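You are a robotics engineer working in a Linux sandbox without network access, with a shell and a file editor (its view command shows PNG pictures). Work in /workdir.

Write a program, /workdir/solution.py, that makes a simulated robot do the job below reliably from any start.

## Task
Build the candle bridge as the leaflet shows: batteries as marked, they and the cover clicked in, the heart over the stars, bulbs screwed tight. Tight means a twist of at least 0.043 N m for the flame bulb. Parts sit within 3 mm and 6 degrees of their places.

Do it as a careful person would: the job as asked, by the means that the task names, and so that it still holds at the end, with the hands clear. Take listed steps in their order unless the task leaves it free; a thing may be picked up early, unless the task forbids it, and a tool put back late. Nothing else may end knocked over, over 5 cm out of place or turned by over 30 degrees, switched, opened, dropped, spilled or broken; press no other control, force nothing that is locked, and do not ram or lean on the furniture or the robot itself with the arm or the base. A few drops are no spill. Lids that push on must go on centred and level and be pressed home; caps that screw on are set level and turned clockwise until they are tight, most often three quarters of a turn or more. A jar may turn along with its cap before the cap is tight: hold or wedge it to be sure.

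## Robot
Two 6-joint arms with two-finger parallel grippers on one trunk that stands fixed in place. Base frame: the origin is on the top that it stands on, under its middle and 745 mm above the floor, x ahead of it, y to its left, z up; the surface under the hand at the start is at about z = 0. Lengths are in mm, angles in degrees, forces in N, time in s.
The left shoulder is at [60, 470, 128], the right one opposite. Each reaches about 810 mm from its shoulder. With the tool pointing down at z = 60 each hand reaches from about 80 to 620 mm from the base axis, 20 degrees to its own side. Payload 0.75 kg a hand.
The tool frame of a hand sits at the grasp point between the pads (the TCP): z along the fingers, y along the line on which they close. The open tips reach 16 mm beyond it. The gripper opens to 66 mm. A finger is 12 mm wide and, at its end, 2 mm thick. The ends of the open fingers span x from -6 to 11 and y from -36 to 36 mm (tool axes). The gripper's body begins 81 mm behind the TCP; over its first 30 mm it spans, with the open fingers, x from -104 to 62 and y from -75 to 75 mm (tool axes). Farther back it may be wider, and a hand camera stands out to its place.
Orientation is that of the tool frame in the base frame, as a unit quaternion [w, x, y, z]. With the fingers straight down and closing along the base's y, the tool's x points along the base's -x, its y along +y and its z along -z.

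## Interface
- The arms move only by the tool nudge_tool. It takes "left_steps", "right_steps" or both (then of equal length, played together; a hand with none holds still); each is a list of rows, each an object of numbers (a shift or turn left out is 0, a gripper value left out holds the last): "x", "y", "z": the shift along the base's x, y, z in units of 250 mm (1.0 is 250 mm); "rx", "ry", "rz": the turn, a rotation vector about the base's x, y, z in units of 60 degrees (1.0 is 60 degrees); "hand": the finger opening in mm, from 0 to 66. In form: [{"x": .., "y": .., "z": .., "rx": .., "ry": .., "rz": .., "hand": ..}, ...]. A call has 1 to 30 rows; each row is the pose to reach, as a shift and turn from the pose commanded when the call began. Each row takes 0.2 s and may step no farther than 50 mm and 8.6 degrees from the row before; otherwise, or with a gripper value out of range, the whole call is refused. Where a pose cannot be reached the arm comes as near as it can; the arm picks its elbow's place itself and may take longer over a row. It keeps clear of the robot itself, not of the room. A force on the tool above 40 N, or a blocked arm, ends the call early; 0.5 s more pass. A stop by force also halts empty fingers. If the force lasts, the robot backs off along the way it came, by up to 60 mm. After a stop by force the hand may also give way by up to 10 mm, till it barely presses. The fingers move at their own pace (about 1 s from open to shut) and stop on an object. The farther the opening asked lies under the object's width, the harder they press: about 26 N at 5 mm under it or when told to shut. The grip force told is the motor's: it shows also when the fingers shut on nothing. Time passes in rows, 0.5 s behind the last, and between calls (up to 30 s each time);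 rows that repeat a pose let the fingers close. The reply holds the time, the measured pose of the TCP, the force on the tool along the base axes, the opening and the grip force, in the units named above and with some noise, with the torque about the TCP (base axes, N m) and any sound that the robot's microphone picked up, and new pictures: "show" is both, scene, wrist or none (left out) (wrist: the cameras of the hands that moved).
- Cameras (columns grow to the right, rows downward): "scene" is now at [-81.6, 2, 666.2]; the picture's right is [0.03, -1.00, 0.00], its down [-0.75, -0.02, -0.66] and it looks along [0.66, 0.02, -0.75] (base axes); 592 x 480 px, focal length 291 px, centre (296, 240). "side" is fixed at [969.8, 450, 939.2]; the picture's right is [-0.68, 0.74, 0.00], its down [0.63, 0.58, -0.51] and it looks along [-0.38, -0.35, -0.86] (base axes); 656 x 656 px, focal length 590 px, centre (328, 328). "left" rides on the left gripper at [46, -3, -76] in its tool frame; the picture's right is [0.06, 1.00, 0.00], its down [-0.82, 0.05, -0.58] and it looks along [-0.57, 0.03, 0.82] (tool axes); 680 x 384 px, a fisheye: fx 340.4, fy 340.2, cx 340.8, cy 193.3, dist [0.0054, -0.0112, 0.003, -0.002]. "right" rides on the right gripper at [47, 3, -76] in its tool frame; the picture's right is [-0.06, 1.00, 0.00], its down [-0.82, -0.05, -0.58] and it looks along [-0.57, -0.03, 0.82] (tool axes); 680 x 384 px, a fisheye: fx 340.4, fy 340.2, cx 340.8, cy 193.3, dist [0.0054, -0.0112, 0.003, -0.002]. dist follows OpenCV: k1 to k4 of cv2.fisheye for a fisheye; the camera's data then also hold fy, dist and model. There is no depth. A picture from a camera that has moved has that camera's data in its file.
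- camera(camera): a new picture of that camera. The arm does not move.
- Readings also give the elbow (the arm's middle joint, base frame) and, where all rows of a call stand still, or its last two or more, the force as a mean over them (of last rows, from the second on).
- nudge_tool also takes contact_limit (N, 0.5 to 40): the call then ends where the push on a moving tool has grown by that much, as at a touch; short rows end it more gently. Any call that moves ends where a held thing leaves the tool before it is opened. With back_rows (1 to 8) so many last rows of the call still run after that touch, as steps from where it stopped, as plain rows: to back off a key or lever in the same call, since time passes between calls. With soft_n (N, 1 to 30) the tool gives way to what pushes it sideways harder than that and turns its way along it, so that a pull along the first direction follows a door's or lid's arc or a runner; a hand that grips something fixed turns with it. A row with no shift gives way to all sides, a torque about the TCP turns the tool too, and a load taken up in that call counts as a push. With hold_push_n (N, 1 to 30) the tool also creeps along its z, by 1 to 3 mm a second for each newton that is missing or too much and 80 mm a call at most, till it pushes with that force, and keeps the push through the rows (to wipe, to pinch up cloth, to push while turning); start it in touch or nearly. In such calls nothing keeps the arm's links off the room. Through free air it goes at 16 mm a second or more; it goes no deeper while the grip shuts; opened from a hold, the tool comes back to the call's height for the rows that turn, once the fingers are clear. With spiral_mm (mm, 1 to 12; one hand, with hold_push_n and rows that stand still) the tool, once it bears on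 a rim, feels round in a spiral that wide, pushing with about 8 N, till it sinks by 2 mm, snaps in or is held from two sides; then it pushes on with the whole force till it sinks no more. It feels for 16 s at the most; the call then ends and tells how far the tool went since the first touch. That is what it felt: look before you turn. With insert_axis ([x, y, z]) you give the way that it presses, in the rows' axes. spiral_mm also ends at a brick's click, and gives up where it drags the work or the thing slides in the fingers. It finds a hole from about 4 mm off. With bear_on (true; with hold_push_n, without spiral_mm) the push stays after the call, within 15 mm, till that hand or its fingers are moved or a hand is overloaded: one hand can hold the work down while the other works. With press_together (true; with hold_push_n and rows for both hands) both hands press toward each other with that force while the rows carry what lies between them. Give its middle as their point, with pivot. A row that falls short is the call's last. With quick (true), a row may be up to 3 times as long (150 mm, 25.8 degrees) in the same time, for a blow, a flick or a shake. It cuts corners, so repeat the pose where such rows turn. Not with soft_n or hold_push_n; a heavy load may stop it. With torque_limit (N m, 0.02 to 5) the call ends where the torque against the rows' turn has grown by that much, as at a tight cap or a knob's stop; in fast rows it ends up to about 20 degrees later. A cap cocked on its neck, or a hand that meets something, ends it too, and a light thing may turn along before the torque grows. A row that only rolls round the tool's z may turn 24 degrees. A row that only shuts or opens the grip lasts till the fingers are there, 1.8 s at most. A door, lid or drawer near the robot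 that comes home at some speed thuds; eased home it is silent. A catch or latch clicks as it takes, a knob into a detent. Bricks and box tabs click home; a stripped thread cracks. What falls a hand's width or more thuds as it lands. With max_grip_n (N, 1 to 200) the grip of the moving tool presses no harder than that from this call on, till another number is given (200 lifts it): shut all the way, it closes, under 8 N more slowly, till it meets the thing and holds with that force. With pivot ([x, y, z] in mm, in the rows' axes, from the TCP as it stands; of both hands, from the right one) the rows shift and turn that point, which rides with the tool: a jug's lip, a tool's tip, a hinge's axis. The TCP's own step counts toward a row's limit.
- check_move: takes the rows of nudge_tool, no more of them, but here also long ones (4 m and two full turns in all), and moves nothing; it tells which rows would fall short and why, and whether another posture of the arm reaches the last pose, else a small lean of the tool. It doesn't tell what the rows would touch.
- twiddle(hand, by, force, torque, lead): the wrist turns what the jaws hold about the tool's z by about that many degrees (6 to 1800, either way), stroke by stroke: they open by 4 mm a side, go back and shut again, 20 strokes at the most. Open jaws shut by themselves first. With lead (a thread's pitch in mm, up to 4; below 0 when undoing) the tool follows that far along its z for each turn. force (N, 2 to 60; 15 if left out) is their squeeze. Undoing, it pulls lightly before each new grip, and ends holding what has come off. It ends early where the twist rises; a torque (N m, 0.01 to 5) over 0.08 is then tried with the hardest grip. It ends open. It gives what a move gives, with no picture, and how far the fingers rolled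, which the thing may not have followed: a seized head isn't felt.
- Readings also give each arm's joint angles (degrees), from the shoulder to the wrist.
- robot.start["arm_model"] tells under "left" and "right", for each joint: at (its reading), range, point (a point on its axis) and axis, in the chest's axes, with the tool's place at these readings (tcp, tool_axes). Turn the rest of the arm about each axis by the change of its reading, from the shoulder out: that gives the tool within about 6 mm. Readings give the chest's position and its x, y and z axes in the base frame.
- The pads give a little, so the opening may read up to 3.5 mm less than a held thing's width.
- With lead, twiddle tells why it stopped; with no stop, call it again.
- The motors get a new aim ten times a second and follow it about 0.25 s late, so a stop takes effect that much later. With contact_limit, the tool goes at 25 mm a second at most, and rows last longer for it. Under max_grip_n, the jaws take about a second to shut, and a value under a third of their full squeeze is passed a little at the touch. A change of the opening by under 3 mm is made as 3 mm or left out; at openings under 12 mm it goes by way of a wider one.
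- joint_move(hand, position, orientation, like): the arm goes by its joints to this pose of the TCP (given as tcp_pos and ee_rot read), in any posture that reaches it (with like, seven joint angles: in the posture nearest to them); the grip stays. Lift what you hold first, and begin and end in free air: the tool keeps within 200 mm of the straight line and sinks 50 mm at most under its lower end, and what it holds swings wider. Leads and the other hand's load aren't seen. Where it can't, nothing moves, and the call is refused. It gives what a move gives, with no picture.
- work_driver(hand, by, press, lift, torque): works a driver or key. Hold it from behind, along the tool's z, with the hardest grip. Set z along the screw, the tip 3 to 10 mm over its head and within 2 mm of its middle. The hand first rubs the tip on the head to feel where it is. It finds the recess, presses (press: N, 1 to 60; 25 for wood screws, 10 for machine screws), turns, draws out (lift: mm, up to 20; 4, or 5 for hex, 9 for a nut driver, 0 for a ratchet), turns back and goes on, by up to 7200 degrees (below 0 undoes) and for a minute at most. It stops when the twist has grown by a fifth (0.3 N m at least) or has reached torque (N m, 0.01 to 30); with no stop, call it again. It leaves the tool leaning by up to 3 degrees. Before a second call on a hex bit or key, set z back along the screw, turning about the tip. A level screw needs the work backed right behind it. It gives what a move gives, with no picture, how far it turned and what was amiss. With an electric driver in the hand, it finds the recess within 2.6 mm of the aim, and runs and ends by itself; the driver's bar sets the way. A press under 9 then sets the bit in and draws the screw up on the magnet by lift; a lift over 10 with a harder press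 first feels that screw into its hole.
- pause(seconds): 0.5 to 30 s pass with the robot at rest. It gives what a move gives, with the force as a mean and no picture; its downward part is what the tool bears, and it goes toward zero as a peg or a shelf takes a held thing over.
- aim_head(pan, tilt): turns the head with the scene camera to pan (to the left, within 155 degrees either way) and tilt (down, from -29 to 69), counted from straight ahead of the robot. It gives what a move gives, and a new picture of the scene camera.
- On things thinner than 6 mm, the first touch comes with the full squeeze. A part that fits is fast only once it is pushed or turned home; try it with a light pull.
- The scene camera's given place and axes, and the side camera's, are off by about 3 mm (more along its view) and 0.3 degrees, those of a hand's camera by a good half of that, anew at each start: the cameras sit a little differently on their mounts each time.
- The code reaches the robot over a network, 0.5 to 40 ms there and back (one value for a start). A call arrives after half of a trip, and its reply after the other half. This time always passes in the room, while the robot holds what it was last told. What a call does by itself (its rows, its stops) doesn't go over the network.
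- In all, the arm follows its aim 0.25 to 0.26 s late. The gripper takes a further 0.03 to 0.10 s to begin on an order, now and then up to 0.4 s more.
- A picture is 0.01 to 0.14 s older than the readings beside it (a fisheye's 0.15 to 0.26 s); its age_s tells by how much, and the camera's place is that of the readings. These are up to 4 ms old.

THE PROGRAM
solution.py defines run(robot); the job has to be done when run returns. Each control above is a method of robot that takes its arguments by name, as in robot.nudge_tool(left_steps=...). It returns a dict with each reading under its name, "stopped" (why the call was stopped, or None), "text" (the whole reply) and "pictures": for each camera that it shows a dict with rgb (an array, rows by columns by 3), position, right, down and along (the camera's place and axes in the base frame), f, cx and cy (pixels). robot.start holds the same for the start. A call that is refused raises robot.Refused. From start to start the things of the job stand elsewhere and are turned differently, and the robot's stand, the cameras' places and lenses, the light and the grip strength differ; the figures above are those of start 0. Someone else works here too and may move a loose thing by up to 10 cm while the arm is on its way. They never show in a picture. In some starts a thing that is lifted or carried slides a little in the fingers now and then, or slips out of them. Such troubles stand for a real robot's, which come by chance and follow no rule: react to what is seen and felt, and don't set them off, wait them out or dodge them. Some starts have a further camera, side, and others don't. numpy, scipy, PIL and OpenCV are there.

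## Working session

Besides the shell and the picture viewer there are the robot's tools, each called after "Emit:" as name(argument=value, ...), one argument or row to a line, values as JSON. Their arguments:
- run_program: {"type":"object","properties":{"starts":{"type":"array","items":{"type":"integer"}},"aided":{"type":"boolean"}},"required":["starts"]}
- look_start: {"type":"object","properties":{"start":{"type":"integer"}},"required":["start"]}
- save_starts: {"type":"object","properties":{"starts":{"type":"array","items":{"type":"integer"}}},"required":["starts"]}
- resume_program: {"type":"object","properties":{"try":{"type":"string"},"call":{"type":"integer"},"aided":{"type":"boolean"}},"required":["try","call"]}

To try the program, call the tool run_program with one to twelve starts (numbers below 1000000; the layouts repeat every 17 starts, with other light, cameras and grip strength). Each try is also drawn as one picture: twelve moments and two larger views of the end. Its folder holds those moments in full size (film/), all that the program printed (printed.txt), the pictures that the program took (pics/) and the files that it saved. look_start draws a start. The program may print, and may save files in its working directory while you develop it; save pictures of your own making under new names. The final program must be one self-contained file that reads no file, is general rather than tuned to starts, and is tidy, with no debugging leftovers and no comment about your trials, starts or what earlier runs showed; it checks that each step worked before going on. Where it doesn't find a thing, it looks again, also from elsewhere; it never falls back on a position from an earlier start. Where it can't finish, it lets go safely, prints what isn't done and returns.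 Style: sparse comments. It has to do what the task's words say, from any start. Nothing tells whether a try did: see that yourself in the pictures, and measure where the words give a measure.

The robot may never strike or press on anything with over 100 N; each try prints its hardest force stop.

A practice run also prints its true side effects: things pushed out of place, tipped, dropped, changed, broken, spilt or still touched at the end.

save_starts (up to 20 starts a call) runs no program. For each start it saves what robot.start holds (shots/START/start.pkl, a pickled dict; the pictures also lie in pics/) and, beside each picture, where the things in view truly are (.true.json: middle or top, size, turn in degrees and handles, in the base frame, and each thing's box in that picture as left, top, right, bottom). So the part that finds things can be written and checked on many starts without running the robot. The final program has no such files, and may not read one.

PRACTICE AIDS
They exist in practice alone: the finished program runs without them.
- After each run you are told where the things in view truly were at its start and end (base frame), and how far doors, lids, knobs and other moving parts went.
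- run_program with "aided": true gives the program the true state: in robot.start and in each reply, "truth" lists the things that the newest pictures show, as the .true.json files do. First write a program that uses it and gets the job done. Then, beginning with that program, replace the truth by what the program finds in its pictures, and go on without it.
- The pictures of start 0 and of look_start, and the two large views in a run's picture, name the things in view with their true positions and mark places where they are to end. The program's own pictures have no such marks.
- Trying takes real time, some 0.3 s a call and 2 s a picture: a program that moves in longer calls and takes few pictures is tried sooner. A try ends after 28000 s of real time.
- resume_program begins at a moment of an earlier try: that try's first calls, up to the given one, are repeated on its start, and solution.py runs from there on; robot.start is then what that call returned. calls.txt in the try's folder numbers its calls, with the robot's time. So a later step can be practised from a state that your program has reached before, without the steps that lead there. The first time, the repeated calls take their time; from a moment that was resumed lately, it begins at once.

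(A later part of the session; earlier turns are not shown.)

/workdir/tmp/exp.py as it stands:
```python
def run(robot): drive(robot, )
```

```bash
cd /workdir && sed -n 300,600p src/60_steps.py
```

```text
            self.release(arm, 30, plinth, place)
            arm.go(arm.pose @ at(z=-45), 10.)
            self.offset(self.left, cover)

    def face_heart(self):
        """Finds the arch, and turns its frame so that it carries the heart to the side of the stars."""
        arm, arch = self.right, self.arch
        self.locate(arm, arch, yaw_of(arch.pose))
        if arch.pose[1, 1] > 0:
            arch.put(None, arch.pose @ turn(Z * 180))
        self.face(arm, arch.pose, (40, -140, 210), (0, 0, 85))
        view, heart = arm.look(), lattice((-4, 0, 4), [-12], (84, 88))
        self.need(arm, arch, view)
        if (contrast(view, RED, arch.pose, heart, np.r_[heart + X * 22, heart - X * 22]) > .2) != self.stars_outward:
            arch.put(None, arch.pose @ turn(Z * 180))

    def fit_arch(self):
        arm, plinth, arch = self.right, self.plinth, self.arch
        place = at(z=ARCH_Z)

        def by_middle(T, spin, tilt):
            return level(T) @ at(z=87) @ downward(spin, tilt) @ TIPS
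        if arch.host is None:
            self.face_heart()
            self.grasp(arm, arch, self.posture(arch, place, by_middle, 30, [arch], 24), 44, 24, 45)
            arm.go(up(arm.pose, 32), 10.)
        if arch.host is arm:
            self.bring(place, 30, BESIDE)
            for aside, spin in PECKS:
                goal = self.align(place @ flat(0, .9 * aside, 0, .4 * spin), TENON + 6, [BESIDE])
                arm.glide(up(goal, TENON - 10), 3.)
                if arch.pose[2, 3] < ARCH_Z + TENON - 6.5:
                    break
                arm.go(up(goal, TENON + 6), 6.)
            else:
                raise Trouble('the tenons did not enter')
            arm.glide(goal, 3.)
            self.watch(np.diag([1., 1., 1., .5, .5, .5]))
            for force in PUSHES[:5]:
                arm.bear(up(goal, arm.pose[2, 3] - goal[2, 3]), force)
                if arch.pose[2, 3] < ARCH_Z + 2.5:
                    break
            if arch.pose[2, 3] > ARCH_Z + 8:
                raise Trouble('the tenons are stuck')
            self.release(arm, 44, plinth, place)
            arm.go(arm.within(arm.pose @ at(z=-100)), 15.)
        self.park(arm)
        miss = self.review(arch)
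        if miss is None:
            raise Trouble('the arch is not on the plinth')
        if miss[2] > 2.5:
            self.tamp(arm, carry(arch.pose, (0, 0, STEPS[2])), yaw_of(plinth.pose), 17, PUSHES[:5], [arch])
            raise Trouble('the arch stood proud')

    # ---- rings, sleeves and bulbs

    def review(self, thing):
        """Looks at a part on the bridge, from more than one place if need be; returns its offset."""
        for stand in (BEFORE, NEARER, BESIDE):
            self.face(self.left, self.plinth.pose, stand, pos(inv(self.plinth.pose) @ thing.pose))
            miss = self.offset(self.left, thing)
            if miss is not None:
                return miss
        return None

    def post(self, i):
        """The top of a post."""
        return self.arch.pose @ at(POSTS[i], 0, STEPS[i] + POST_TALL)

    def find_post(self, arm, i, view):
        self.need(arm, self.plinth, view)
        fit = self.fit(arm, view, post_shape(), self.post(i) @ at(z=-POST_TALL), slack(1., .3, .2, 0), [self.arch],
                       camera=False)
        return fit.pose @ at(z=POST_TALL) if fit.good(.5, 10) else self.post(i)

    def peer(self, arm, i, poses, head):
        """The pose, shifted as little as may be from one of these, from which a post's top shows past the load."""
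        socket = carry(self.post(i), skin((-10, -10, -14), (10, 10, 2), 5))
        shifts = carry(turn(Z * head), lattice(range(-56, 33, 8), range(-32, 33, 8), [0]))
        options = [(arm.view.clear(carry(inv(shifted(T, shift) @ arm.mount), socket)).mean() - norm(shift) / 200,
                    shifted(T, shift)) for T in poses for shift in shifts if arm.reaches(shifted(T, shift), 2)]
        options.sort(key=lambda option: -option[0])
        return self.choose(arm, [T for _, T in options[:40]], lambda T: [T], ease=14, load=True)

    def dress(self, kind, i):
        arm, part = self.left, self.parts[kind][i]
        grip, reach, opening, width, squeeze, height, depths = DRESSING[kind]
        bearing = arm.bearing(pos(self.post(i)))
        heads = sorted(range(-110, -5, 8), key=lambda head: abs(head - (bearing - 90) / 2))
        own = [self.parts[k][i] for k in DRESSING]

        def hold(T, head, tilt):
            return at(*pos(T)) @ at(z=grip) @ downward(head, tilt) @ reach

        def over(top, head, height):
            T = upright(downward(head, tilt_of(part.place)) @ part.place)
            return at(*(pos(top) + Z * height - pos(T))) @ T @ inv(part.place)

        def passes(pose, head):
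            return [shifted(pose(18), turn(Z * head)[:3, 0] * 12), pose(4), pose(-depths[-1])]
        self.park(self.right)
        if part.host is None:
            self.locate(arm, part, 0)
            _, tilt = self.choose(arm, [(head, tilt) for tilt in TILTS for head in heads],
                                  lambda o: passes(lambda z: up(hold(self.post(i), *o), z), o[0]), own, width + 6)
            head = self.choose(arm, sorted(range(-135, 136, 15), key=abs),
                               lambda h: [hold(part.pose, h, tilt) @ at(z=-d) for d in (0, 35)], [part], opening)
            self.grasp(arm, part, lambda T: hold(T, head, tilt), opening, width, 35, squeeze)
            arm.go(up(arm.pose, 30), 15.)
        if part.host is arm:
            self.inspect(arm)
            head = self.choose(arm, heads, lambda h: passes(lambda z: over(self.post(i), h, z), h), own, width + 6)
            self.travel(arm, self.peer(arm, i, [over(self.post(i), head, z) for z in (50, 60)], head))
            self.sight(arm, self.plinth, self.inspect(arm))
            for peck in PECKS:
                self.travel(arm, self.peer(arm, i, [over(self.post(i), head, z) for z in (12, 20)], head))
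                top = shifted(self.find_post(arm, i, self.inspect(arm)), np.r_[peck, 0])
                arm.go(over(top, head, 6), 8.)
                arm.settle(over(top, head, 5), .3)
                arm.glide(over(top, head, -7), 2.5)
                if part.pose[2, 3] < top[2, 3] - 3.5:
                    break
                arm.go(over(top, head, 8), 6.)
            else:
                raise Trouble(f'the {kind} did not go on')
            depth = self.choose(arm, depths, lambda d: [over(top, head, -d)], own, width + 6)
            arm.glide(over(top, head, -depth), 6.)
            if part.pose[2, 3] > top[2, 3] - min(depth - 3.5, 12):
                raise Trouble(f'the {kind} caught on its post')
            self.release(arm, width + 7, self.arch, at(POSTS[i], 0, STEPS[i] + height))
            if kind == 'sleeve':
                # Up here it stands against the white leaflet.
                part.shape = sleeve_shape(ANY, ANY)
            self.withdraw(arm)
        miss = self.review(part)
        if miss is None:
            self.search(arm, part)
            raise Trouble(f'the {kind} fell off')
        if miss[2] > 3.5 and kind != 'bulb':
            rim = carry(part.pose, Z * (RING_FLOOR if kind == 'ring' else 65))
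            self.tamp(arm, rim + miss[:3], heads[0], 16, PUSHES[:2], [self.arch, *own])
            raise Trouble(f'the {kind} stood proud')

    def stroke_for(self, arm, i, tilt):
        """The longest run of headings through which the hand can roll round a bulb at that tilt."""
        belly, toward = carry(self.parts['bulb'][i].pose, Z * BELLY), arm.bearing(pos(self.post(i)))
        own = [self.parts[kind][i] for kind in DRESSING] + [self.other(arm)]
        best, run = [], []
        for off in range(160, -161, -10):
            T = at(*belly) @ downward(toward + off, tilt, toward) @ at(z=-10)
            free = (tilt * abs(np.sin(off * RAD)) < 6.5 and arm.reaches(T, 7)
                    and self.clearance(arm, [T], own, 28)[0] > 4)
            run = run + [toward + off] if free else []
            best = max(best, run, key=len)
        return best

    def screw(self, i):
        bulb = self.parts['bulb'][i]
        for tilt, arm in ((tilt, arm) for tilt in range(0, 20, 2) for arm in self.arms):
            heads = self.stroke_for(arm, i, tilt)
            if len(heads) > 4:
                break
        else:
            raise Trouble('no arm reaches the bulb')
        self.park(self.other(arm))
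        toward = arm.bearing(pos(self.post(i)))

        def hold(T, head=heads[0]):
            return at(*carry(T, Z * BELLY)) @ downward(head, tilt, toward) @ at(z=-10)

        def seen():
            view = arm.look()
            self.sight(arm, self.plinth, view)
            fit = Fit(view, bulb.shape, bulb.pose, slack(1.5, 1.5, 1.5, 0), camera=False)
            if not fit.good(.5, 15):
                raise Trouble('the bulb is not in its socket')
            return fit.pose
        middle = heads[len(heads) // 2]
        self.overlook(arm, carry(bulb.pose, Z * 50), toward, 25)
        T = seen()
        arm.fingers(30)
        self.travel(arm, self.tucked(arm, up(hold(T, middle), 42)))
        arm.go(hold(T, middle), 10.)
        arm.roll(middle - heads[0])
        squeeze, proof = 10, 0
        while self.turned[i] < 2 * THREAD + 300:
            arm.settle(hold(seen()), .35, 1.)
            arm.fingers(0, max_grip_n=squeeze)
            if not 15 < arm.opening < 21:
                raise Trouble('missed the bulb')
            arm.bear(arm.pose, 2)
            rolled, tight = self.stroke(arm, heads[0] - heads[-1], THREAD - 180 - self.turned[i])
            self.turned[i] += rolled
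            bulb.place[2, 3] = STEPS[i] + POST_TALL - np.interp(self.turned[i], (0, THREAD), (LOOSE_DEPTH, TIGHT_DEPTH))
            arm.rest()
            arm.fingers(28)
            # A stop counts once it has held through fresh grips; an early one has to hold through more.
            proof = proof + 1 + (self.turned[i] > THREAD - 60) if tight else 0
            if proof >= 4:
                arm.roll(heads[0] - middle - rolled)
                self.withdraw(arm)
                return
            arm.roll(-rolled)
            squeeze += 2 * (self.turned[i] > THREAD + 270 and not tight)
        raise Trouble('the bulb does not come tight')

    def stroke(self, arm, length, free):
        """Rolls the held bulb on, in long strides while it is sure to be free; tells how far, and if it came tight."""
        rolled, earlier = 0, self.twists[arm.side]
        while rolled + 20 <= length:
            stride = min(60 if rolled < free else 20, length - rolled)
            arm.roll(stride)
            rolled += stride
            usual, twists = np.median(earlier + [.04] * 3), [arm.twist]
            while twists[0] > usual + .04 and len(twists) < 6:
                arm.roll(2.)
                rolled += 2
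                twists.append(arm.twist)
            if len(twists) > 1 and np.mean(twists[1:]) > usual + .05:
                return rolled, True
            if free > -180:
                earlier.append(twists[0])
        return rolled, False

    def look_over(self):
        """The bulbs hold all else on the posts."""
        self.park(self.right)
        for i, bulb in self.parts['bulb'].items():
            if self.review(bulb) is None:
                raise Trouble(f'bulb {i + 1} has left its socket')

    # ---- the whole

    def steps(self):
        yield 'survey', self.survey
        yield 'making room', self.make_room
        yield 'plinth', self.carry_plinth
        yield 'markings', self.read_plinth
        for seat, cell in enumerate(self.cells):
            yield f'battery {seat + 1}', partial(self.fit_cell, cell, seat)
        yield 'cover', self.fit_cover
        yield 'arch', self.fit_arch
        for kind in DRESSING:
            for i in ORDER:
                yield f'{kind} {i + 1}', partial(self.dress, kind, i)
                if kind == 'bulb':
                    yield f'tightening bulb {i + 1}', partial(self.screw, i)
        yield 'last look', self.look_over

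    def attempt(self, name, step, tries=6):
        for again in range(tries):
            try:
                if again:
                    self.recover()
                if again == 3 and self.plinth and self.plinth.host is None:
                    self.search(self.left, self.plinth)
                step()
                return True
            except (Trouble, self.robot.Refused, np.linalg.LinAlgError) as trouble:
                print(f'{name}: {trouble}')
        return False

    def finish(self):
        for arm in self.arms:
            if not self.attempt('clearing the hands', partial(self.set_back, arm), 3) and arm.held:
                print(f'the {arm.side} hand still holds the {arm.held.kind}')


def run(robot):
    job = Job(robot)
    failed = next((name for name, step in job.steps() if not job.attempt(name, step)), None)
    job.finish()
    print(f'not done: {failed} and all steps after it' if failed else 'the candle bridge is built')
```

```bash
cd /workdir && python3 dev/stats.py 031 2>&1 | cut -c1-220 | head -70; cat dev/n.sh; cat dev/go.sh; cat dev/build.sh
```

```text
survey          find_fingertips<survey<drive       n= 24 med 0.96 p10 0.93 minN  87 low 0.89(49:1) 0.92(41:1) 0.93(39:2)
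survey          spot<survey<drive                  n= 48 med 0.87 p10 0.76 minN  75 low 0.74(41:5) 0.75(48:5) 0.75(49:5)
making room     spot<make_room<drive               n=  6 med 0.99 p10 0.96 minN  87 low 0.95(45:7) 0.97(34:7) 0.98(45:9)
making room     fit<sight<make_room                n=  3 med 1.00 p10 0.91 minN  48 low 0.88(50:8) 1.00(45:8) 1.00(34:8)
plinth          fit<sight<locate                   n= 30 med 1.00 p10 0.97 minN  60 low 0.26(35:9) 0.87(41:9) 0.97(34:10)
plinth          fit<sight<need                     n= 19 med 0.97 p10 0.74 minN  31 low 0.17(35:8) 0.23(41:8) 0.87(41:10)
plinth          inspect<carry_plinth<drive         n= 24 med 0.89 p10 0.78 minN  78 low 0.75(39:9) 0.78(39:10) 0.78(37:9)
markings        fit<sight<need                     n= 12 med 0.85 p10 0.84 minN 286 low 0.82(41:16) 0.84(47:12) 0.84(35:18)
battery         fit<sight<locate                   n= 43 med 1.00 p10 0.97 minN  27 low 0.48(47:15) 0.97(34:33) 0.97(35:36)
battery         fit<sight<need                     n=148 med 0.97 p10 0.89 minN  56 low 0.77(50:39) 0.77(45:40) 0.77(48:35)
battery         inspect<fit_cell<drive             n= 72 med 0.91 p10 0.80 minN  30 low 0.71(41:30) 0.76(47:40) 0.77(45:30)
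battery         fit<offset<fit_cell                n= 36 med 0.78 p10 0.72 minN  47 low 0.71(37:20) 0.71(45:33) 0.71(37:28)
cover           fit<sight<locate                   n= 13 med 0.85 p10 0.80 minN  51 low 0.38(36:39) 0.80(39:39) 0.81(49:39)
cover           fit<sight<need                     n= 38 med 0.88 p10 0.81 minN  56 low 0.39(36:38) 0.76(36:45) 0.79(47:53)
cover           fit<watch<align                    n= 70 med 0.83 p10 0.73 minN  84 low 0.64(47:56) 0.65(41:48) 0.68(39:43)
cover           fit<offset<fit_cover               n= 12 med 0.92 p10 0.90 minN 174 low 0.90(50:53) 0.90(35:54) 0.91(47:62)
arch            fit<sight<locate                   n= 17 med 0.93 p10 0.72 minN 177 low 0.60(39:57) 0.71(39:54) 0.72(39:66)
arch            fit<sight<need                     n= 59 med 0.86 p10 0.63 minN  40 low 0.31(39:56) 0.34(39:64) 0.35(39:70)
arch            fit<watch<align                    n= 52 med 0.84 p10 0.79 minN 142 low 0.70(35:59) 0.74(39:77) 0.76(50:58)
arch            fit<watch<fit_arch                 n= 24 med 0.88 p10 0.84 minN 132 low 0.75(39:79) 0.82(35:67) 0.83(41:61)
arch            fit<offset<review                  n= 12 med 0.91 p10 0.89 minN 399 low 0.89(39:82) 0.89(48:61) 0.90(50:67)
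ring            fit<sight<locate                   n= 60 med 0.88 p10 0.83 minN  80 low 0.78(50:78) 0.80(37:58) 0.80(41:85)
ring            fit<sight<need                     n=180 med 0.82 p10 0.74 minN  52 low 0.59(37:104) 0.60(47:121) 0.62(45:109)
ring            inspect<dress<drive                n=183 med 0.74 p10 0.65 minN  56 low 0.60(49:85) 0.62(41:90) 0.62(34:67)
ring            fit<sight<dress                    n= 60 med 0.83 p10 0.69 minN  62 low 0.60(47:119) 0.61(36:110) 0.65(45:107)
ring            fit<find_post<dress                n= 60 med 0.79 p10 0.53 minN  21 low 0.40(45:110) 0.42(44:65) 0.44(47:102)
ring            fit<offset<review                  n= 60 med 0.67 p10 0.59 minN  24 low 0.54(39:112) 0.56(37:107) 0.58(47:104)
sleeve          fit<sight<locate                   n= 60 med 0.97 p10 0.95 minN  96 low 0.92(47:125) 0.92(39:173) 0.93(45:113)
sleeve          fit<sight<need                     n=182 med 0.77 p10 0.70 minN  50 low 0.67(39:141) 0.68(50:146) 0.68(37:156)
sleeve          inspect<dress<drive                n=191 med 0.68 p10 0.62 minN  51 low 0.58(49:116) 0.58(34:118) 0.58(34:119)
sleeve          fit<sight<dress                    n= 60 med 0.78 p10 0.72 minN  57 low 0.66(36:160) 0.67(39:177) 0.69(49:158)
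sleeve          fit<find_post<dress                n= 60 med 0.90 p10 0.81 minN  42 low 0.61(48:139) 0.69(34:123) 0.73(39:160)
sleeve          fit<offset<review                  n= 62 med 0.82 p10 0.72 minN  28 low 0.60(39:172) 0.62(35:152) 0.65(48:153)
bulb            fit<sight<locate                   n= 60 med 1.00 p10 1.00 minN  33 low 1.00(39:183) 1.00(39:205) 1.00(49:252)
bulb            fit<sight<need                     n=181 med 0.73 p10 0.68 minN  64 low 0.57(37:188) 0.61(36:263) 0.63(36:194)
bulb            inspect<dress<drive                n=181 med 0.96 p10 0.88 minN  38 low 0.76(37:228) 0.80(45:233) 0.81(44:227)
bulb            fit<sight<dress                    n= 60 med 0.73 p10 0.63 minN  70 low 0.58(36:261) 0.60(39:275) 0.60(44:251)
bulb            fit<find_post<dress                n= 61 med 1.00 p10 0.79 minN  18 low 0.75(47:226) 0.79(35:226) 0.79(41:174)
bulb            fit<offset<review                  n= 60 med 0.86 p10 0.74 minN  41 low 0.62(44:212) 0.64(39:236) 0.65(50:221)
tightening bulb fit<sight<seen                     n=372 med 0.71 p10 0.66 minN 189 low 0.61(39:269) 0.61(39:267) 0.61(36:267)
tightening bulb seen<screw<drive                   n=372 med 0.82 p10 0.68 minN  28 low 0.39(50:251) 0.49(35:258) 0.51(50:257)
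last look       fit<sight<need                     n= 60 med 0.72 p10 0.65 minN 496 low 0.61(44:269) 0.62(50:282) 0.62(39:293)
last look       fit<offset<review                  n= 60 med 0.89 p10 0.73 minN  34 low 0.52(39:298) 0.67(36:284) 0.71(47:290)
plinth          spot<search<locate                 n=  1 med 0.78 p10 0.78 minN 331 low 0.78(35:10)
cover           recognise<search<locate            n=  5 med 0.56 p10 0.36 minN  45 low 0.27(36:44) 0.51(36:43) 0.56(36:41)
arch            recognise<search<locate            n=  4 med 0.58 p10 0.45 minN 156 low 0.44(39:61) 0.48(39:60) 0.69(39:59)
arch            spot<search<drive                  n=  1 med 0.96 p10 0.96 minN 451 low 0.96(39:65)
battery         recognise<search<locate            n= 10 med 0.46 p10 0.31 minN  10 low 0.26(47:24) 0.31(47:25) 0.36(47:21)
OFF ('battery', 'battery') none 0 of 36 min [-0.2 -0.8 -0.7] max [0.4 0.6 1.2] z med 0.15000000000000002
OFF ('cover', 'cover') none 0 of 12 min [-0.1 -0.1 -0.7] max [0.1 1.1 0.1] z med -0.3
OFF ('arch', 'arch') none 0 of 12 min [-0.7 -0.2  0.1] max [-0.2 -0.   0.3] z med 0.2
OFF ('ring', 'ring') none 0 of 60 min [-1.1 -0.7 -0.7] max [0.5 0.7 0.8] z med 0.1
OFF ('sleeve', 'sleeve') none 0 of 62 min [-0.5 -0.7 -0.8] max [0.4 0.6 4.4] z med 0.15000000000000002
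OFF ('bulb', 'bulb') none 0 of 60 min [-1.4 -0.9 -0.8] max [0.6 0.7 2.3] z med 1.0
OFF ('last look', 'bulb') none 0 of 60 min [-0.9 -0.6 -2.8] max [0.7 0.5 0.9] z med -0.6
CON read_plinth<drive [0.31 0.32 0.35 0.35] [0.64 0.64 0.64 0.69]
CON fit_cell<drive [0.34 0.35 0.58 0.59] [1.59 1.59 1.59 1.66]
CON face_heart<fit_arch [0.14 0.23 0.94 0.94] [0.97 0.97 0.97 0.97]
#!/bin/bash
# n.sh RUN [from-pattern] [to-pattern] [width]
sed -n "/${2:-.}/,/${3:-ZZZZ}/p" /workdir/runs/$1/notes.txt | sed -E 's/\[ +/[/g; s/ +/ /g; s/ \]/]/g' | cut -c1-${4:-190}
#!/bin/bash
# go.sh "kwargs for drive"  -> builds a dev solution
cd /workdir; echo "def run(robot): drive(robot, $1)" > tmp/exp.py; dev/build.sh tmp/exp.py
#!/bin/bash
# build.sh            -> final solution;  build.sh exp.py -> library + logger + experiment
cd /workdir
out=solution.py; : > $out
for f in src/*.py; do cat $f >> $out; printf '\n\n' >> $out; done
if [ -n "$1" ]; then cat dev/logger.py dev/devlib.py $1 >> $out; else python3 - <<'P'
s=open('/workdir/solution.py').read().rstrip('\n')+'\n'; open('/workdir/solution.py','w').write(s)
P
fi
python3 -m py_compile $out && echo built
```

```bash
cd /workdir && for d in runs/031_*; do echo "$d: $(cat $d/printed.txt | tr '\n' '|' | cut -c1-400)"; done; cat dev/logger.py | head -150
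```

```text
runs/031_start34: battery 1: a marking is hidden|DONE 1417|
runs/031_start35: plinth: the plinth is not where it was|battery 1: a marking is hidden|sleeve 4: the sleeve stood proud|sleeve 4: the sleeve stood proud|tightening bulb 2: the bulb is not in its socket|DONE 1519|
runs/031_start36: cover: the cover is not where it was|DONE 1432|
runs/031_start37: DONE 1437|
runs/031_start39: battery 2: the battery slipped out|arch: the arch slipped out|arch: the arch is not where it was|arch: the arch is not where it was|arch: the arch is not where it was|arch: the arch is not where it was|DONE 1531|
runs/031_start41: plinth: the plinth is not where it was|battery 1: a marking is hidden|DONE 1457|
runs/031_start44: DONE 1370|
runs/031_start45: DONE 1532|
runs/031_start47: battery 1: the battery slipped out|battery 1: missed the battery|DONE 1417|
runs/031_start48: DONE 1422|
runs/031_start49: DONE 1375|
runs/031_start50: battery 1: a marking is hidden|tightening bulb 2: the bulb is not in its socket|DONE 1379|

import pickle as _pk, time as _tm
class _Logged:
    def __init__(s, robot):
        s._r = robot; s.start = robot.start; s.Refused = robot.Refused; s._f = open('log.pkl', 'wb'); s.n = 0
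        _pk.dump(('start', {}, robot.start), s._f)
    def note(s, tag, **k):
        _pk.dump(('note:' + tag, k, None), s._f); s._f.flush()
    def __getattr__(s, name):
        fn = getattr(s._r, name)
        def call(**k):
            rep = fn(**k); s.n += 1
            _pk.dump((name, k, rep), s._f); s._f.flush()
            return rep
        return call
```

```bash
cd /workdir && cat dev/devlib.py; dev/n.sh 031_start39 "CHECKPOINT cover" "CHECKPOINT arch" 170 | head -90; grep CHECKP runs/031_start39/notes.txt | head -12
```

```text
import pickle, time, sys as _sys, copyreg as _copyreg, traceback as _tb
np.set_printoptions(precision=1, suppress=True, linewidth=200)
_LOG = open('notes.txt', 'w')
_R = [None]; _BASE = [0]; _AIDED = [False]; _JOB = [None]; _VERB = [True]
def say(*a):
    print(*a, file=_LOG); _LOG.flush()
def ncall(): return _BASE[0] + _R[0].n
def _who(k=2, n=3):
    out = []
    f = _sys._getframe(k)
    while f and len(out) < n:
        name = f.f_code.co_name
        if not name.startswith('_') and name not in ('run', 'attempt', '<lambda>', '<genexpr>', '<listcomp>', 'wrapped'): out.append(name)
        f = f.f_back
    return '<'.join(out)
def state(arm, tag=''):
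    r = arm.reply; T = arm.pose
    say(ncall(), tag, arm.side[0], pos(T), 'F', np.array(r.get(arm.side + '_mean force', r[arm.side + '_wrist_force'])), 'tq %.2f' % arm.twist, 'open', arm.opening,
        ('held ' + str(pos(arm.held.pose))) if arm.held else '', arm.stopped or '', r.get('heard') or '')
def truth(robot, name=None):
    r = robot.camera(camera='side' if 'side' in robot.start['pictures'] else 'scene')
    return [(t['name'], t['centre'], t['yaw'], t['tilt']) for t in r.get('truth', []) if name is None or name in t['name']]
_nfit = [0]
_fit_init = Fit.__init__
def _logged_fit(self, view, shape, pose, slack, camera=True, search=True):
    _fit_init(self, view, shape, pose, slack, camera, search)
    _nfit[0] += 1
    im = (255 * (view.rgb[:, :, ::-1] / 255.) ** .75).astype(np.uint8); im = cv2.resize(im, None, fx=2, fy=2, interpolation=cv2.INTER_CUBIC)
    q, out, kind, _ = self._edges(self.z)
    if len(q) >= 4:
        off, sure = self._offsets(q, out, kind, 2.5)
        for u, ok in zip(view.pixels(q), (sure > .3) & (abs(off) < 1.2)):
            cv2.circle(im, tuple(int(v) for v in np.round(((u + .5) * 2 - .5) * 8)), 8, (0, 255, 0) if ok else (0, 0, 255), -1, cv2.LINE_AA, 3)
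    text = '%d %s %d/%d' % (_nfit[0], _who(2, 3), self.matched, self.seen)
    cv2.putText(im, text, (5, im.shape[0] - 10), 0, .8, (255, 255, 255), 2)
    cv2.imwrite('fit%03d.jpg' % _nfit[0], im, [1, 80])
    say(ncall(), '   fit', text, 'sc %.2f' % self.scatter, 'moved', twist_between(pose, self.pose), *(('cam', twist_between(view.pose, self.camera)) if self.k else ()))
Fit.__init__ = _logged_fit

def _wrap(cls, name, after):
    f = getattr(cls, name)
    def wrapped(self, *a, **k):
        r = f(self, *a, **k); after(self, r, *a, **k); return r
    setattr(cls, name, wrapped)
_wrap(Arm, 'follow', lambda s, r, poses: state(s, '%s miss %s' % (_who(3, 3), twist_between(poses[-1], s.pose)[:3])))
_wrap(Arm, 'settle', lambda s, r, T, *a, **k: state(s, 'settle %s %s' % (r, twist_between(T, s.pose))))
_wrap(Arm, 'bear', lambda s, r, T, force, *a, **k: state(s, 'bear %s' % force))
_wrap(Arm, 'fingers', lambda s, r, o, **k: state(s, 'fingers %s' % o))
_wrap(Arm, 'roll', lambda s, r, a, **k: say(ncall(), 'roll %.1f twist %.3f' % (a, s.twist), pos(s.pose), s.opening, s.stopped or ''))
_wrap(Bench, 'choose', lambda s, r, arm, *a, **k: say(ncall(), 'choose', _who(3, 2), r.keywords if isinstance(r, partial) else pos(r) if np.ndim(r) == 2 else np.array(r)))
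_wrap(Job, 'offset', lambda s, r, arm, thing, *a: say(ncall(), 'OFFSET', thing.kind, r))
_contrast = contrast
def contrast(*a):
    r = _contrast(*a); say(ncall(), 'CONTRAST', _who(2, 2), '%.2f' % r); return r
_take = Arm.take
def _logged_take(self, reply):
    _take(self, reply)
    if reply.get('heard') and _R[0]: say(ncall(), 'HEARD', reply['heard'])
    if reply.get('stopped') and _R[0]: say(ncall(), 'STOPPED', reply['stopped'], reply[self.side + '_wrist_force'])
Arm.take = _logged_take
_trouble_init = Trouble.__init__
def _logged_trouble(self, *a):
    _trouble_init(self, *a); say(ncall(), 'TROUBLE', _who(2, 4), *a)
Trouble.__init__ = _logged_trouble

_OURS = ('Job', 'Arm', 'Thing', 'Shape', 'View')
class _P(pickle.Pickler):
    def persistent_id(self, o):
        return o.__name__ if isinstance(o, type) and o.__name__ in _OURS else None
    def reducer_override(self, o):
        if type(o).__name__ in _OURS:
            d = dict(o.__dict__)
            if 'robot' in d: d['robot'] = None
            if type(o).__name__ == 'View': d.update(rgb=np.zeros(o.rgb.shape, np.uint8), log=None, _slopes={})
            if type(o).__name__ == 'Arm': d['reply'] = {k: v for k, v in o.reply.items() if k != 'pictures'}
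            return (_copyreg._reconstructor, (type(o), object, None), d)
        return NotImplemented
class _U(pickle.Unpickler):
    def persistent_load(self, n): return globals()[n]
def save(job, name):
    job._call = ncall()
    with open(name.replace(' ', '_') + '.ckpt', 'wb') as f: _P(f).dump(job)
    say('CHECKPOINT', name, 'call', ncall(), 't', max(job.left.reply['t'], job.right.reply['t']), 'cpu %.0f' % time.process_time())
def load(robot, path):
    job = _U(open('/workdir/runs/' + path.replace(' ', '_') + '.ckpt', 'rb')).load(); job.robot = job.left.robot = job.right.robot = robot
    _BASE[0] = job._call
    for t in job.things:
        make = {'ring': ring_shape, 'sleeve': sleeve_shape, 'bulb': bulb_shape, 'battery': cell_shape, 'arch': arch_shape}.get(t.kind)
        if make: t.shape = make()
    return job
def begin(robot):
    _AIDED[0] = 'truth' in robot.start
    _R[0] = _Logged(robot)
    return _R[0]

_attempt = Job.attempt
def drive(robot, resume=None, until=None, skip=()):
    """resume = 'RUN/step done last'"""
    robot = begin(robot)
    job = load(robot, resume) if resume else Job(robot)
    _JOB[0] = job
    todo = resume is None
    try:
        for name, step in job.steps():
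            if not todo:
                todo = name == resume.split('/')[1]
                continue
            if any(name.startswith(s) for s in skip): continue
            say('STEP', name)
            if not job.attempt(name, step):
                say('GAVE UP', name); print('GAVE UP', name)
                job.finish()
                return
            if not name.startswith('clearing'): save(job, name)
            if name == until: break
        else: job.finish()
        say('DONE'); print('DONE', ncall())
    except Exception:
        say(_tb.format_exc()); print(_tb.format_exc()[-400:])
CHECKPOINT cover call 198 t 307.5 cpu 23
STEP arch
198 choose overlook<locate [-176.8 0. 0.]
200 travel<overlook<locate miss [-0.2 -1. -1.5] r [486.9 -347.3 282.3] F [10.3 3.7 1.5] tq -0.01 open 30.0 
201 fingers 66.0 r [486.3 -347.7 283.3] F [14.8 4.6 6.3] tq 0.03 open 66.0 
202 fit 50 fit<sight<locate 282/295 sc 0.35 moved [-2.5 -2.8 0. -0. -0. 0.2] cam [0.5 -0.3 -2. 0.3 0.5 0.]
206 travel<face<face_heart miss [-0.8 1.3 2.9] r [456.2 -268.7 176.3] F [1.4 1. 3.8] tq 0.05 open 66.0 
207 fit 51 fit<sight<need 394/435 sc 0.35 moved [0.7 1. 0. -0. -0. 0.1] cam [0.1 -0.5 -0.4 0.2 0.4 0.]
207 CONTRAST face_heart<fit_arch 0.95
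207 choose posture<fit_arch {'spin': 0, 'tilt': 18}
211 travel<grasp<fit_arch miss [0.6 -0.5 0.6] r [505.2 -347.5 170.] F [1.5 0.5 4.2] tq -0.03 open 66.0 
212 fit 52 fit<sight<need 106/117 sc 0.47 moved [-0.1 -1.1 0. 0. 0. 0.2] cam [-0.1 0.3 -0.5 -0.1 -0.2 -0.1]
213 fingers 44 r [504.2 -347.3 165.6] F [-6.9 -1.9 -0.5] tq -0.04 open 43.9 
220 settle True [0.2 0.7 0.9 0. -0.2 -0.1] r [504.7 -347.4 170.3] F [5.7 1.3 1.4] tq 0.01 open 43.9 
221 glide<go<grasp miss [0.8 -0.5 -1.9] r [492.7 -349.4 128.5] F [17.4 4.5 1.3] tq -0.01 open 43.9 
225 settle True [-0.3 0.2 -0.5 0.1 0.1 0.3] r [490.3 -348.7 126.1] F [3.2 1.1 -0.2] tq 0.01 open 43.9 
226 fingers 0 r [490.3 -348.7 126.2] F [-1.9 -0.6 -0.5] tq -0.01 open 23.8 
227 glide<go<fit_arch miss [0.3 0. -2.6] r [490.6 -348.7 155.6] F [3.7 1.1 -8.2] tq -0.04 open 23.8 held [488. -348.9 52.] 
228 fit 53 fit<sight<need 319/372 sc 0.38 moved [-0.3 -0. -0.1 0. -0. -0.2] cam [0.3 0. 0.4 -0.2 -0. -0.]
229 STOPPED stopped in row 4 (right hand): the held thing left the tool; the commanded pose is now the measured one [8.9, 2.3, 2.7]
230 TROUBLE send<follow<travel<bring the arch slipped out
232 fingers 29.8 r [496.1 -347. 227.6] F [-0.1 0.2 -3.1] tq -0.01 open 29.5 
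234 glide<withdraw<recover miss [2.1 -0.3 -1.1] r [507.6 -344.6 248.1] F [-2.1 -0.7 -1.6] tq -0.03 open 29.5 
234 choose overlook<locate [-176. 0. 0.]
235 travel<overlook<locate miss [0.1 -0.5 0.3] r [496.4 -345.8 284.1] F [18.2 5.1 9.3] tq 0.00 open 29.5 
236 fingers 66.0 r [496.3 -345.8 284.2] F [16. 4.7 7.5] tq 0.03 open 65.5 
237 fit 54 fit<sight<locate 209/295 sc 0.58 moved [-10.4 -1. 0. -0. 0. -0.7] cam [0.1 -0.1 -0.8 0.2 -0.2 0.]
241 travel<face<face_heart miss [1. 1.9 3.2] r [459.4 -265.2 176.5] F [2. 1.9 3.8] tq 0.00 open 65.5 
242 fit 55 fit<sight<need 196/428 sc 0.45 moved [4.6 1.4 0. 0. 0. 0.6] cam [-0.9 -0.6 -1.9 0.1 0.2 -0.2]
242 CONTRAST face_heart<fit_arch 0.14
242 choose posture<fit_arch {'spin': 0, 'tilt': 18}
244 travel<grasp<fit_arch miss [-0.8 -0.6 2.3] r [475.5 -346.6 171.7] F [-0.4 0.2 3.4] tq -0.05 open 65.5 
245 fit 56 fit<sight<need 40/131 sc 0.48 moved [3.9 -1.4 0. 0. 0. 0.6] cam [-1.2 0.3 -0.5 -0.1 0. -0.1]
245 TROUBLE need<grasp<fit_arch<drive the arch is not where it was
247 choose overlook<locate [3.9 0. 0.]
248 travel<overlook<locate miss [0.2 -0.5 2.7] r [495.8 -345.2 286.7] F [-14.3 -4.6 -9.5] tq 0.04 open 65.5 
249 fit 57 fit<sight<locate 177/296 sc 0.53 moved [6.8 0.8 0. 0. 0. -0.6] cam [-0.2 0.1 -0.8 -0.1 0. 0.]
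249 choose overlook<search [16.1 8. 0.]
250 travel<overlook<search miss [1.1 0.3 -1.3] r [478.2 -349.2 334.7] F [16.2 4.6 10.7] tq -0.03 open 65.5 
251 fit 58 recognise<search<locate 188/256 sc 0.54 moved [-7.2 0.4 0.2 0. -0. -0.4] cam [0.3 0.2 -0.9 -0.2 0.1 -0.]
251 fit 59 recognise<search<locate 175/255 sc 0.50 moved [-50.9 -2.4 0.1 0. -0. -0.7] cam [0.9 0.1 -0.8 -0.1 -0.1 -0.]
251 fit 60 recognise<search<locate 166/349 sc 0.61 moved [-44.8 -3.1 -0.2 0. 0. 0.5] cam [0.4 0.4 0.9 -0.3 -0.5 -0.]
251 fit 61 recognise<search<locate 156/356 sc 0.54 moved [-21.2 2.3 -0.1 0. 0. -0.3] cam [0.2 0.2 0.7 -0.2 -0.2 -0.]
251 choose overlook<locate [3.9 0. 0.]
252 travel<overlook<locate miss [0. 0.6 1.6] r [500.4 -343.6 285.6] F [-15.1 -4.2 -9.7] tq 0.01 open 65.5 
253 fit 62 fit<sight<need 200/296 sc 0.54 moved [0.5 0.3 0. 0. -0. -0.2] cam [0.2 0. -1.7 -0. 0.2 0.]
254 travel<face<face_heart miss [0.7 1.5 3.] r [469.1 -263.6 176.5] F [10.6 7. 3.] tq 0.03 open 65.5 
255 fit 63 fit<sight<need 187/405 sc 0.44 moved [-3.8 -0.4 0. 0. -0. 0.8] cam [0.8 -0. -1.3 0.1 -0.1 -0.]
255 CONTRAST face_heart<fit_arch 0.23
255 choose posture<fit_arch {'spin': 180, 'tilt': -16}
257 travel<grasp<fit_arch miss [-2.3 -0.5 0.5] r [511.8 -343.6 169.3] F [-4.1 -0.8 1.2] tq 0.00 open 65.5 
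258 fit 64 fit<sight<need 87/257 sc 0.58 moved [3.9 0.1 0. -0. 0. -1.] cam [-0.8 -0. -1.2 0. -0. 0.1]
258 TROUBLE need<grasp<fit_arch<drive the arch is not where it was
261 travel<park<search miss [-1.7 0.3 -0.6] l [308.3 507.9 299.4] F [7.2 0.7 3.9] tq -0.05 open 65.8 
262 travel<park<search miss [-0.4 -0.7 2.3] r [309.6 -508.3 302.3] F [7.8 -0.5 6.2] tq -0.01 open 65.5 
263 fit 65 spot<search<drive 451/472 sc 0.43 moved [1.7 -2.5 0. 0. 0. 1.7]
263 choose overlook<locate [-176. 0. 0.]
266 travel<overlook<locate miss [-1.3 0.1 2.2] r [490.9 -344.6 286.3] F [-10.8 -3.5 -6.1] tq -0.02 open 65.5 
267 fit 66 fit<sight<locate 214/297 sc 0.56 moved [-5.1 -2. 0. 0. 0. -0.8] cam [-0.1 0.1 -1.1 -0. -0.2 0.]
271 travel<face<face_heart miss [-1.2 2.1 -0.5] r [458.2 -265.3 173.2] F [2.6 1.5 3.5] tq -0.02 open 65.5 
272 fit 67 fit<sight<need 176/408 sc 0.48 moved [3.6 1.6 0. -0. 0. 0.8] cam [-0.7 -0.4 -0.5 0.1 -0. -0.2]
272 TROUBLE need<face_heart<fit_arch<drive the arch is not where it was
274 choose overlook<locate [-176.7 0. 0.]
278 travel<overlook<locate miss [0.2 0.1 2.3] r [487.2 -346.5 286.5] F [-12.6 -3.5 -8.2] tq -0.08 open 65.5 
279 fit 68 fit<sight<locate 220/296 sc 0.54 moved [0.6 0.4 0. 0. 0. 0.1] cam [-0.4 0. -1.3 -0. -0.3 0.]
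283 travel<face<face_heart miss [0.9 2.4 2.1] r [460.8 -264.6 175.9] F [-0.7 -0.4 1.] tq 0.01 open 65.5 
284 fit 69 fit<sight<need 394/422 sc 0.36 moved [2.8 1.3 0.2 0. 0. 0.3] cam [-0.8 -0.9 -9.8 0.2 0.5 -0.]
284 CONTRAST face_heart<fit_arch 0.96
284 choose posture<fit_arch {'spin': 0, 'tilt': 20}
288 travel<grasp<fit_arch miss [0.3 -1.1 5.8] r [512. -344.8 175.5] F [-8.4 -2.3 -0.5] tq 0.04 open 65.5 
289 fit 70 fit<sight<need 46/133 sc 0.51 moved [-4.5 -1.7 0. 0. -0. 0.3] cam [0.9 0.3 -1.2 -0. -0.1 -0.1]
289 TROUBLE need<grasp<fit_arch<drive the arch is not where it was
291 choose overlook<locate [-176.4 0. 0.]
292 travel<overlook<locate miss [-0.7 -0.1 0.8] r [489.7 -345.2 285.7] F [14.2 3.8 6.5] tq 0.04 open 65.5 
293 fit 71 fit<sight<locate 229/296 sc 0.46 moved [-0.5 -0.6 0.1 -0. 0. -0.2] cam [-0.4 -0. -2.7 0.1 -0.4 0.]
297 travel<face<face_heart miss [-1.1 2.1 2.1] r [460.9 -264.3 176.6] F [13.3 8.8 2.6] tq 0.01 open 65.5 
298 fit 72 fit<sight<need 406/427 sc 0.37 moved [0.3 0.5 0.2 0. -0. 0.3] cam [-0.1 -0.4 -7.9 0.1 0.4 0.]
298 CONTRAST face_heart<fit_arch 0.97
298 choose posture<fit_arch {'spin': 0, 'tilt': 20}
302 travel<grasp<fit_arch miss [0.5 -0.6 7.2] r [512. -344.4 177.5] F [1.7 0.6 4.3] tq -0.01 open 65.5 
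303 fit 73 fit<sight<need 105/121 sc 0.54 moved [0.3 -0.5 0.2 0. -0. -0.2] cam [0.3 0.5 -6.8 -0.3 -0.1 -0.]
304 fingers 44 r [512.4 -344.4 169.9] F [2.4 0.6 4.2] tq 0.06 open 43.7 
304 settle True [0.7 0. -0.8 -0.4 -0.7 0.1] r [512.4 -344.4 169.9] F [2.4 0.6 4.2] tq 0.06 open 43.7 
305 glide<go<grasp miss [0. 0.8 -1.3] r [497.8 -344.5 130.9] F [20. 5. 1.9] tq -0.05 open 43.7 
307 settle True [0.3 0.1 1. 0.1 0. -0.1] r [496.7 -345.3 129.4] F [-7. -2. -4.2] tq 0.03 open 43.7 
308 fingers 0 r [497.8 -344.9 129.1] F [9.5 2.9 1.2] tq -0.03 open 23.8 
309 glide<go<fit_arch miss [0.2 -0.5 3.3] r [497.9 -345.4 164.4] F [-11.5 -3.2 -7.6] tq 0.02 open 23.8 held [493.9 -345.5 59.8] 
310 travel<face<observe miss [0.9 -0.2 2.1] l [380.7 238.9 187.] F [-7.8 5. -2.3] tq 0.04 open 65.8 
311 fit 74 fit<sight<need 340/408 sc 0.38 moved [-3.4 -1. 0. -0. 0. 0.5] cam [0.2 -0. 0.2 0.1 -0.1 0.]
314 travel<bring<fit_arch miss [-0.4 0.3 2.8] r [323.6 43.9 179.9] F [1.1 0.7 1.7] tq 0.01 open 23.8 held [323.9 48.9 75.4] 
CHECKPOINT survey call 9 t 11.5 cpu 2
CHECKPOINT making room call 9 t 11.5 cpu 3
CHECKPOINT plinth call 31 t 49.4 cpu 5
CHECKPOINT markings call 36 t 66.4 cpu 6
CHECKPOINT battery 1 call 73 t 117.1 cpu 9
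CHECKPOINT battery 2 call 121 t 181.5 cpu 13
CHECKPOINT battery 3 call 151 t 224.9 cpu 16
CHECKPOINT cover call 198 t 307.5 cpu 23
CHECKPOINT arch call 338 t 643.8 cpu 50
CHECKPOINT ring 5 call 374 t 706.9 cpu 55
CHECKPOINT ring 1 call 416 t 778.6 cpu 61
CHECKPOINT ring 4 call 447 t 835.9 cpu 66
```

```bash
cd /workdir && python3 dev/mont.py tmp/a.png 3 0.8 runs/031_start39/fit052.jpg runs/031_start39/fit053.jpg runs/031_start39/fit054.jpg runs/031_start39/fit055.jpg runs/031_start39/fit056.jpg runs/031_start39/fit057.jpg runs/031_start39/fit062.jpg runs/031_start39/fit070.jpg runs/031_start39/fit073.jpg; cat dev/mont.py
```

```text
import sys,cv2,numpy as np
# usage: mont.py out cols scale files...
out,cols,sc=sys.argv[1],int(sys.argv[2]),float(sys.argv[3])
ims=[]
for f in sys.argv[4:]:
    crop=None
    if ':' in f: f,c=f.split(':'); crop=[int(v) for v in c.split(',')]
    im=cv2.imread(f)
    if crop: im=im[crop[1]:crop[3],crop[0]:crop[2]]
    im=cv2.resize(im,None,fx=sc,fy=sc,interpolation=cv2.INTER_CUBIC if sc>1 else cv2.INTER_AREA)
    cv2.putText(im,f.split('/')[-1][:-4],(3,12),0,0.45,(0,255,0),1)
    ims.append(im)
H=max(i.shape[0] for i in ims);W=max(i.shape[1] for i in ims)
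ims=[cv2.copyMakeBorder(i,0,H-i.shape[0],0,W-i.shape[1],0) for i in ims]
while len(ims)%cols: ims.append(ims[0]*0)
cv2.imwrite(out,np.vstack([np.hstack(ims[i:i+cols]) for i in range(0,len(ims),cols)]))
```

```bash
cd /workdir && python3 dev/mont.py tmp/a.png 3 0.5 runs/031_start39/fit050.jpg runs/031_start39/fit051.jpg runs/031_start39/fit052.jpg runs/031_start39/fit054.jpg runs/031_start39/fit055.jpg runs/031_start39/fit056.jpg runs/031_start39/fit071.jpg runs/031_start39/fit072.jpg runs/031_start39/fit073.jpg
```

```text
(no output)
```

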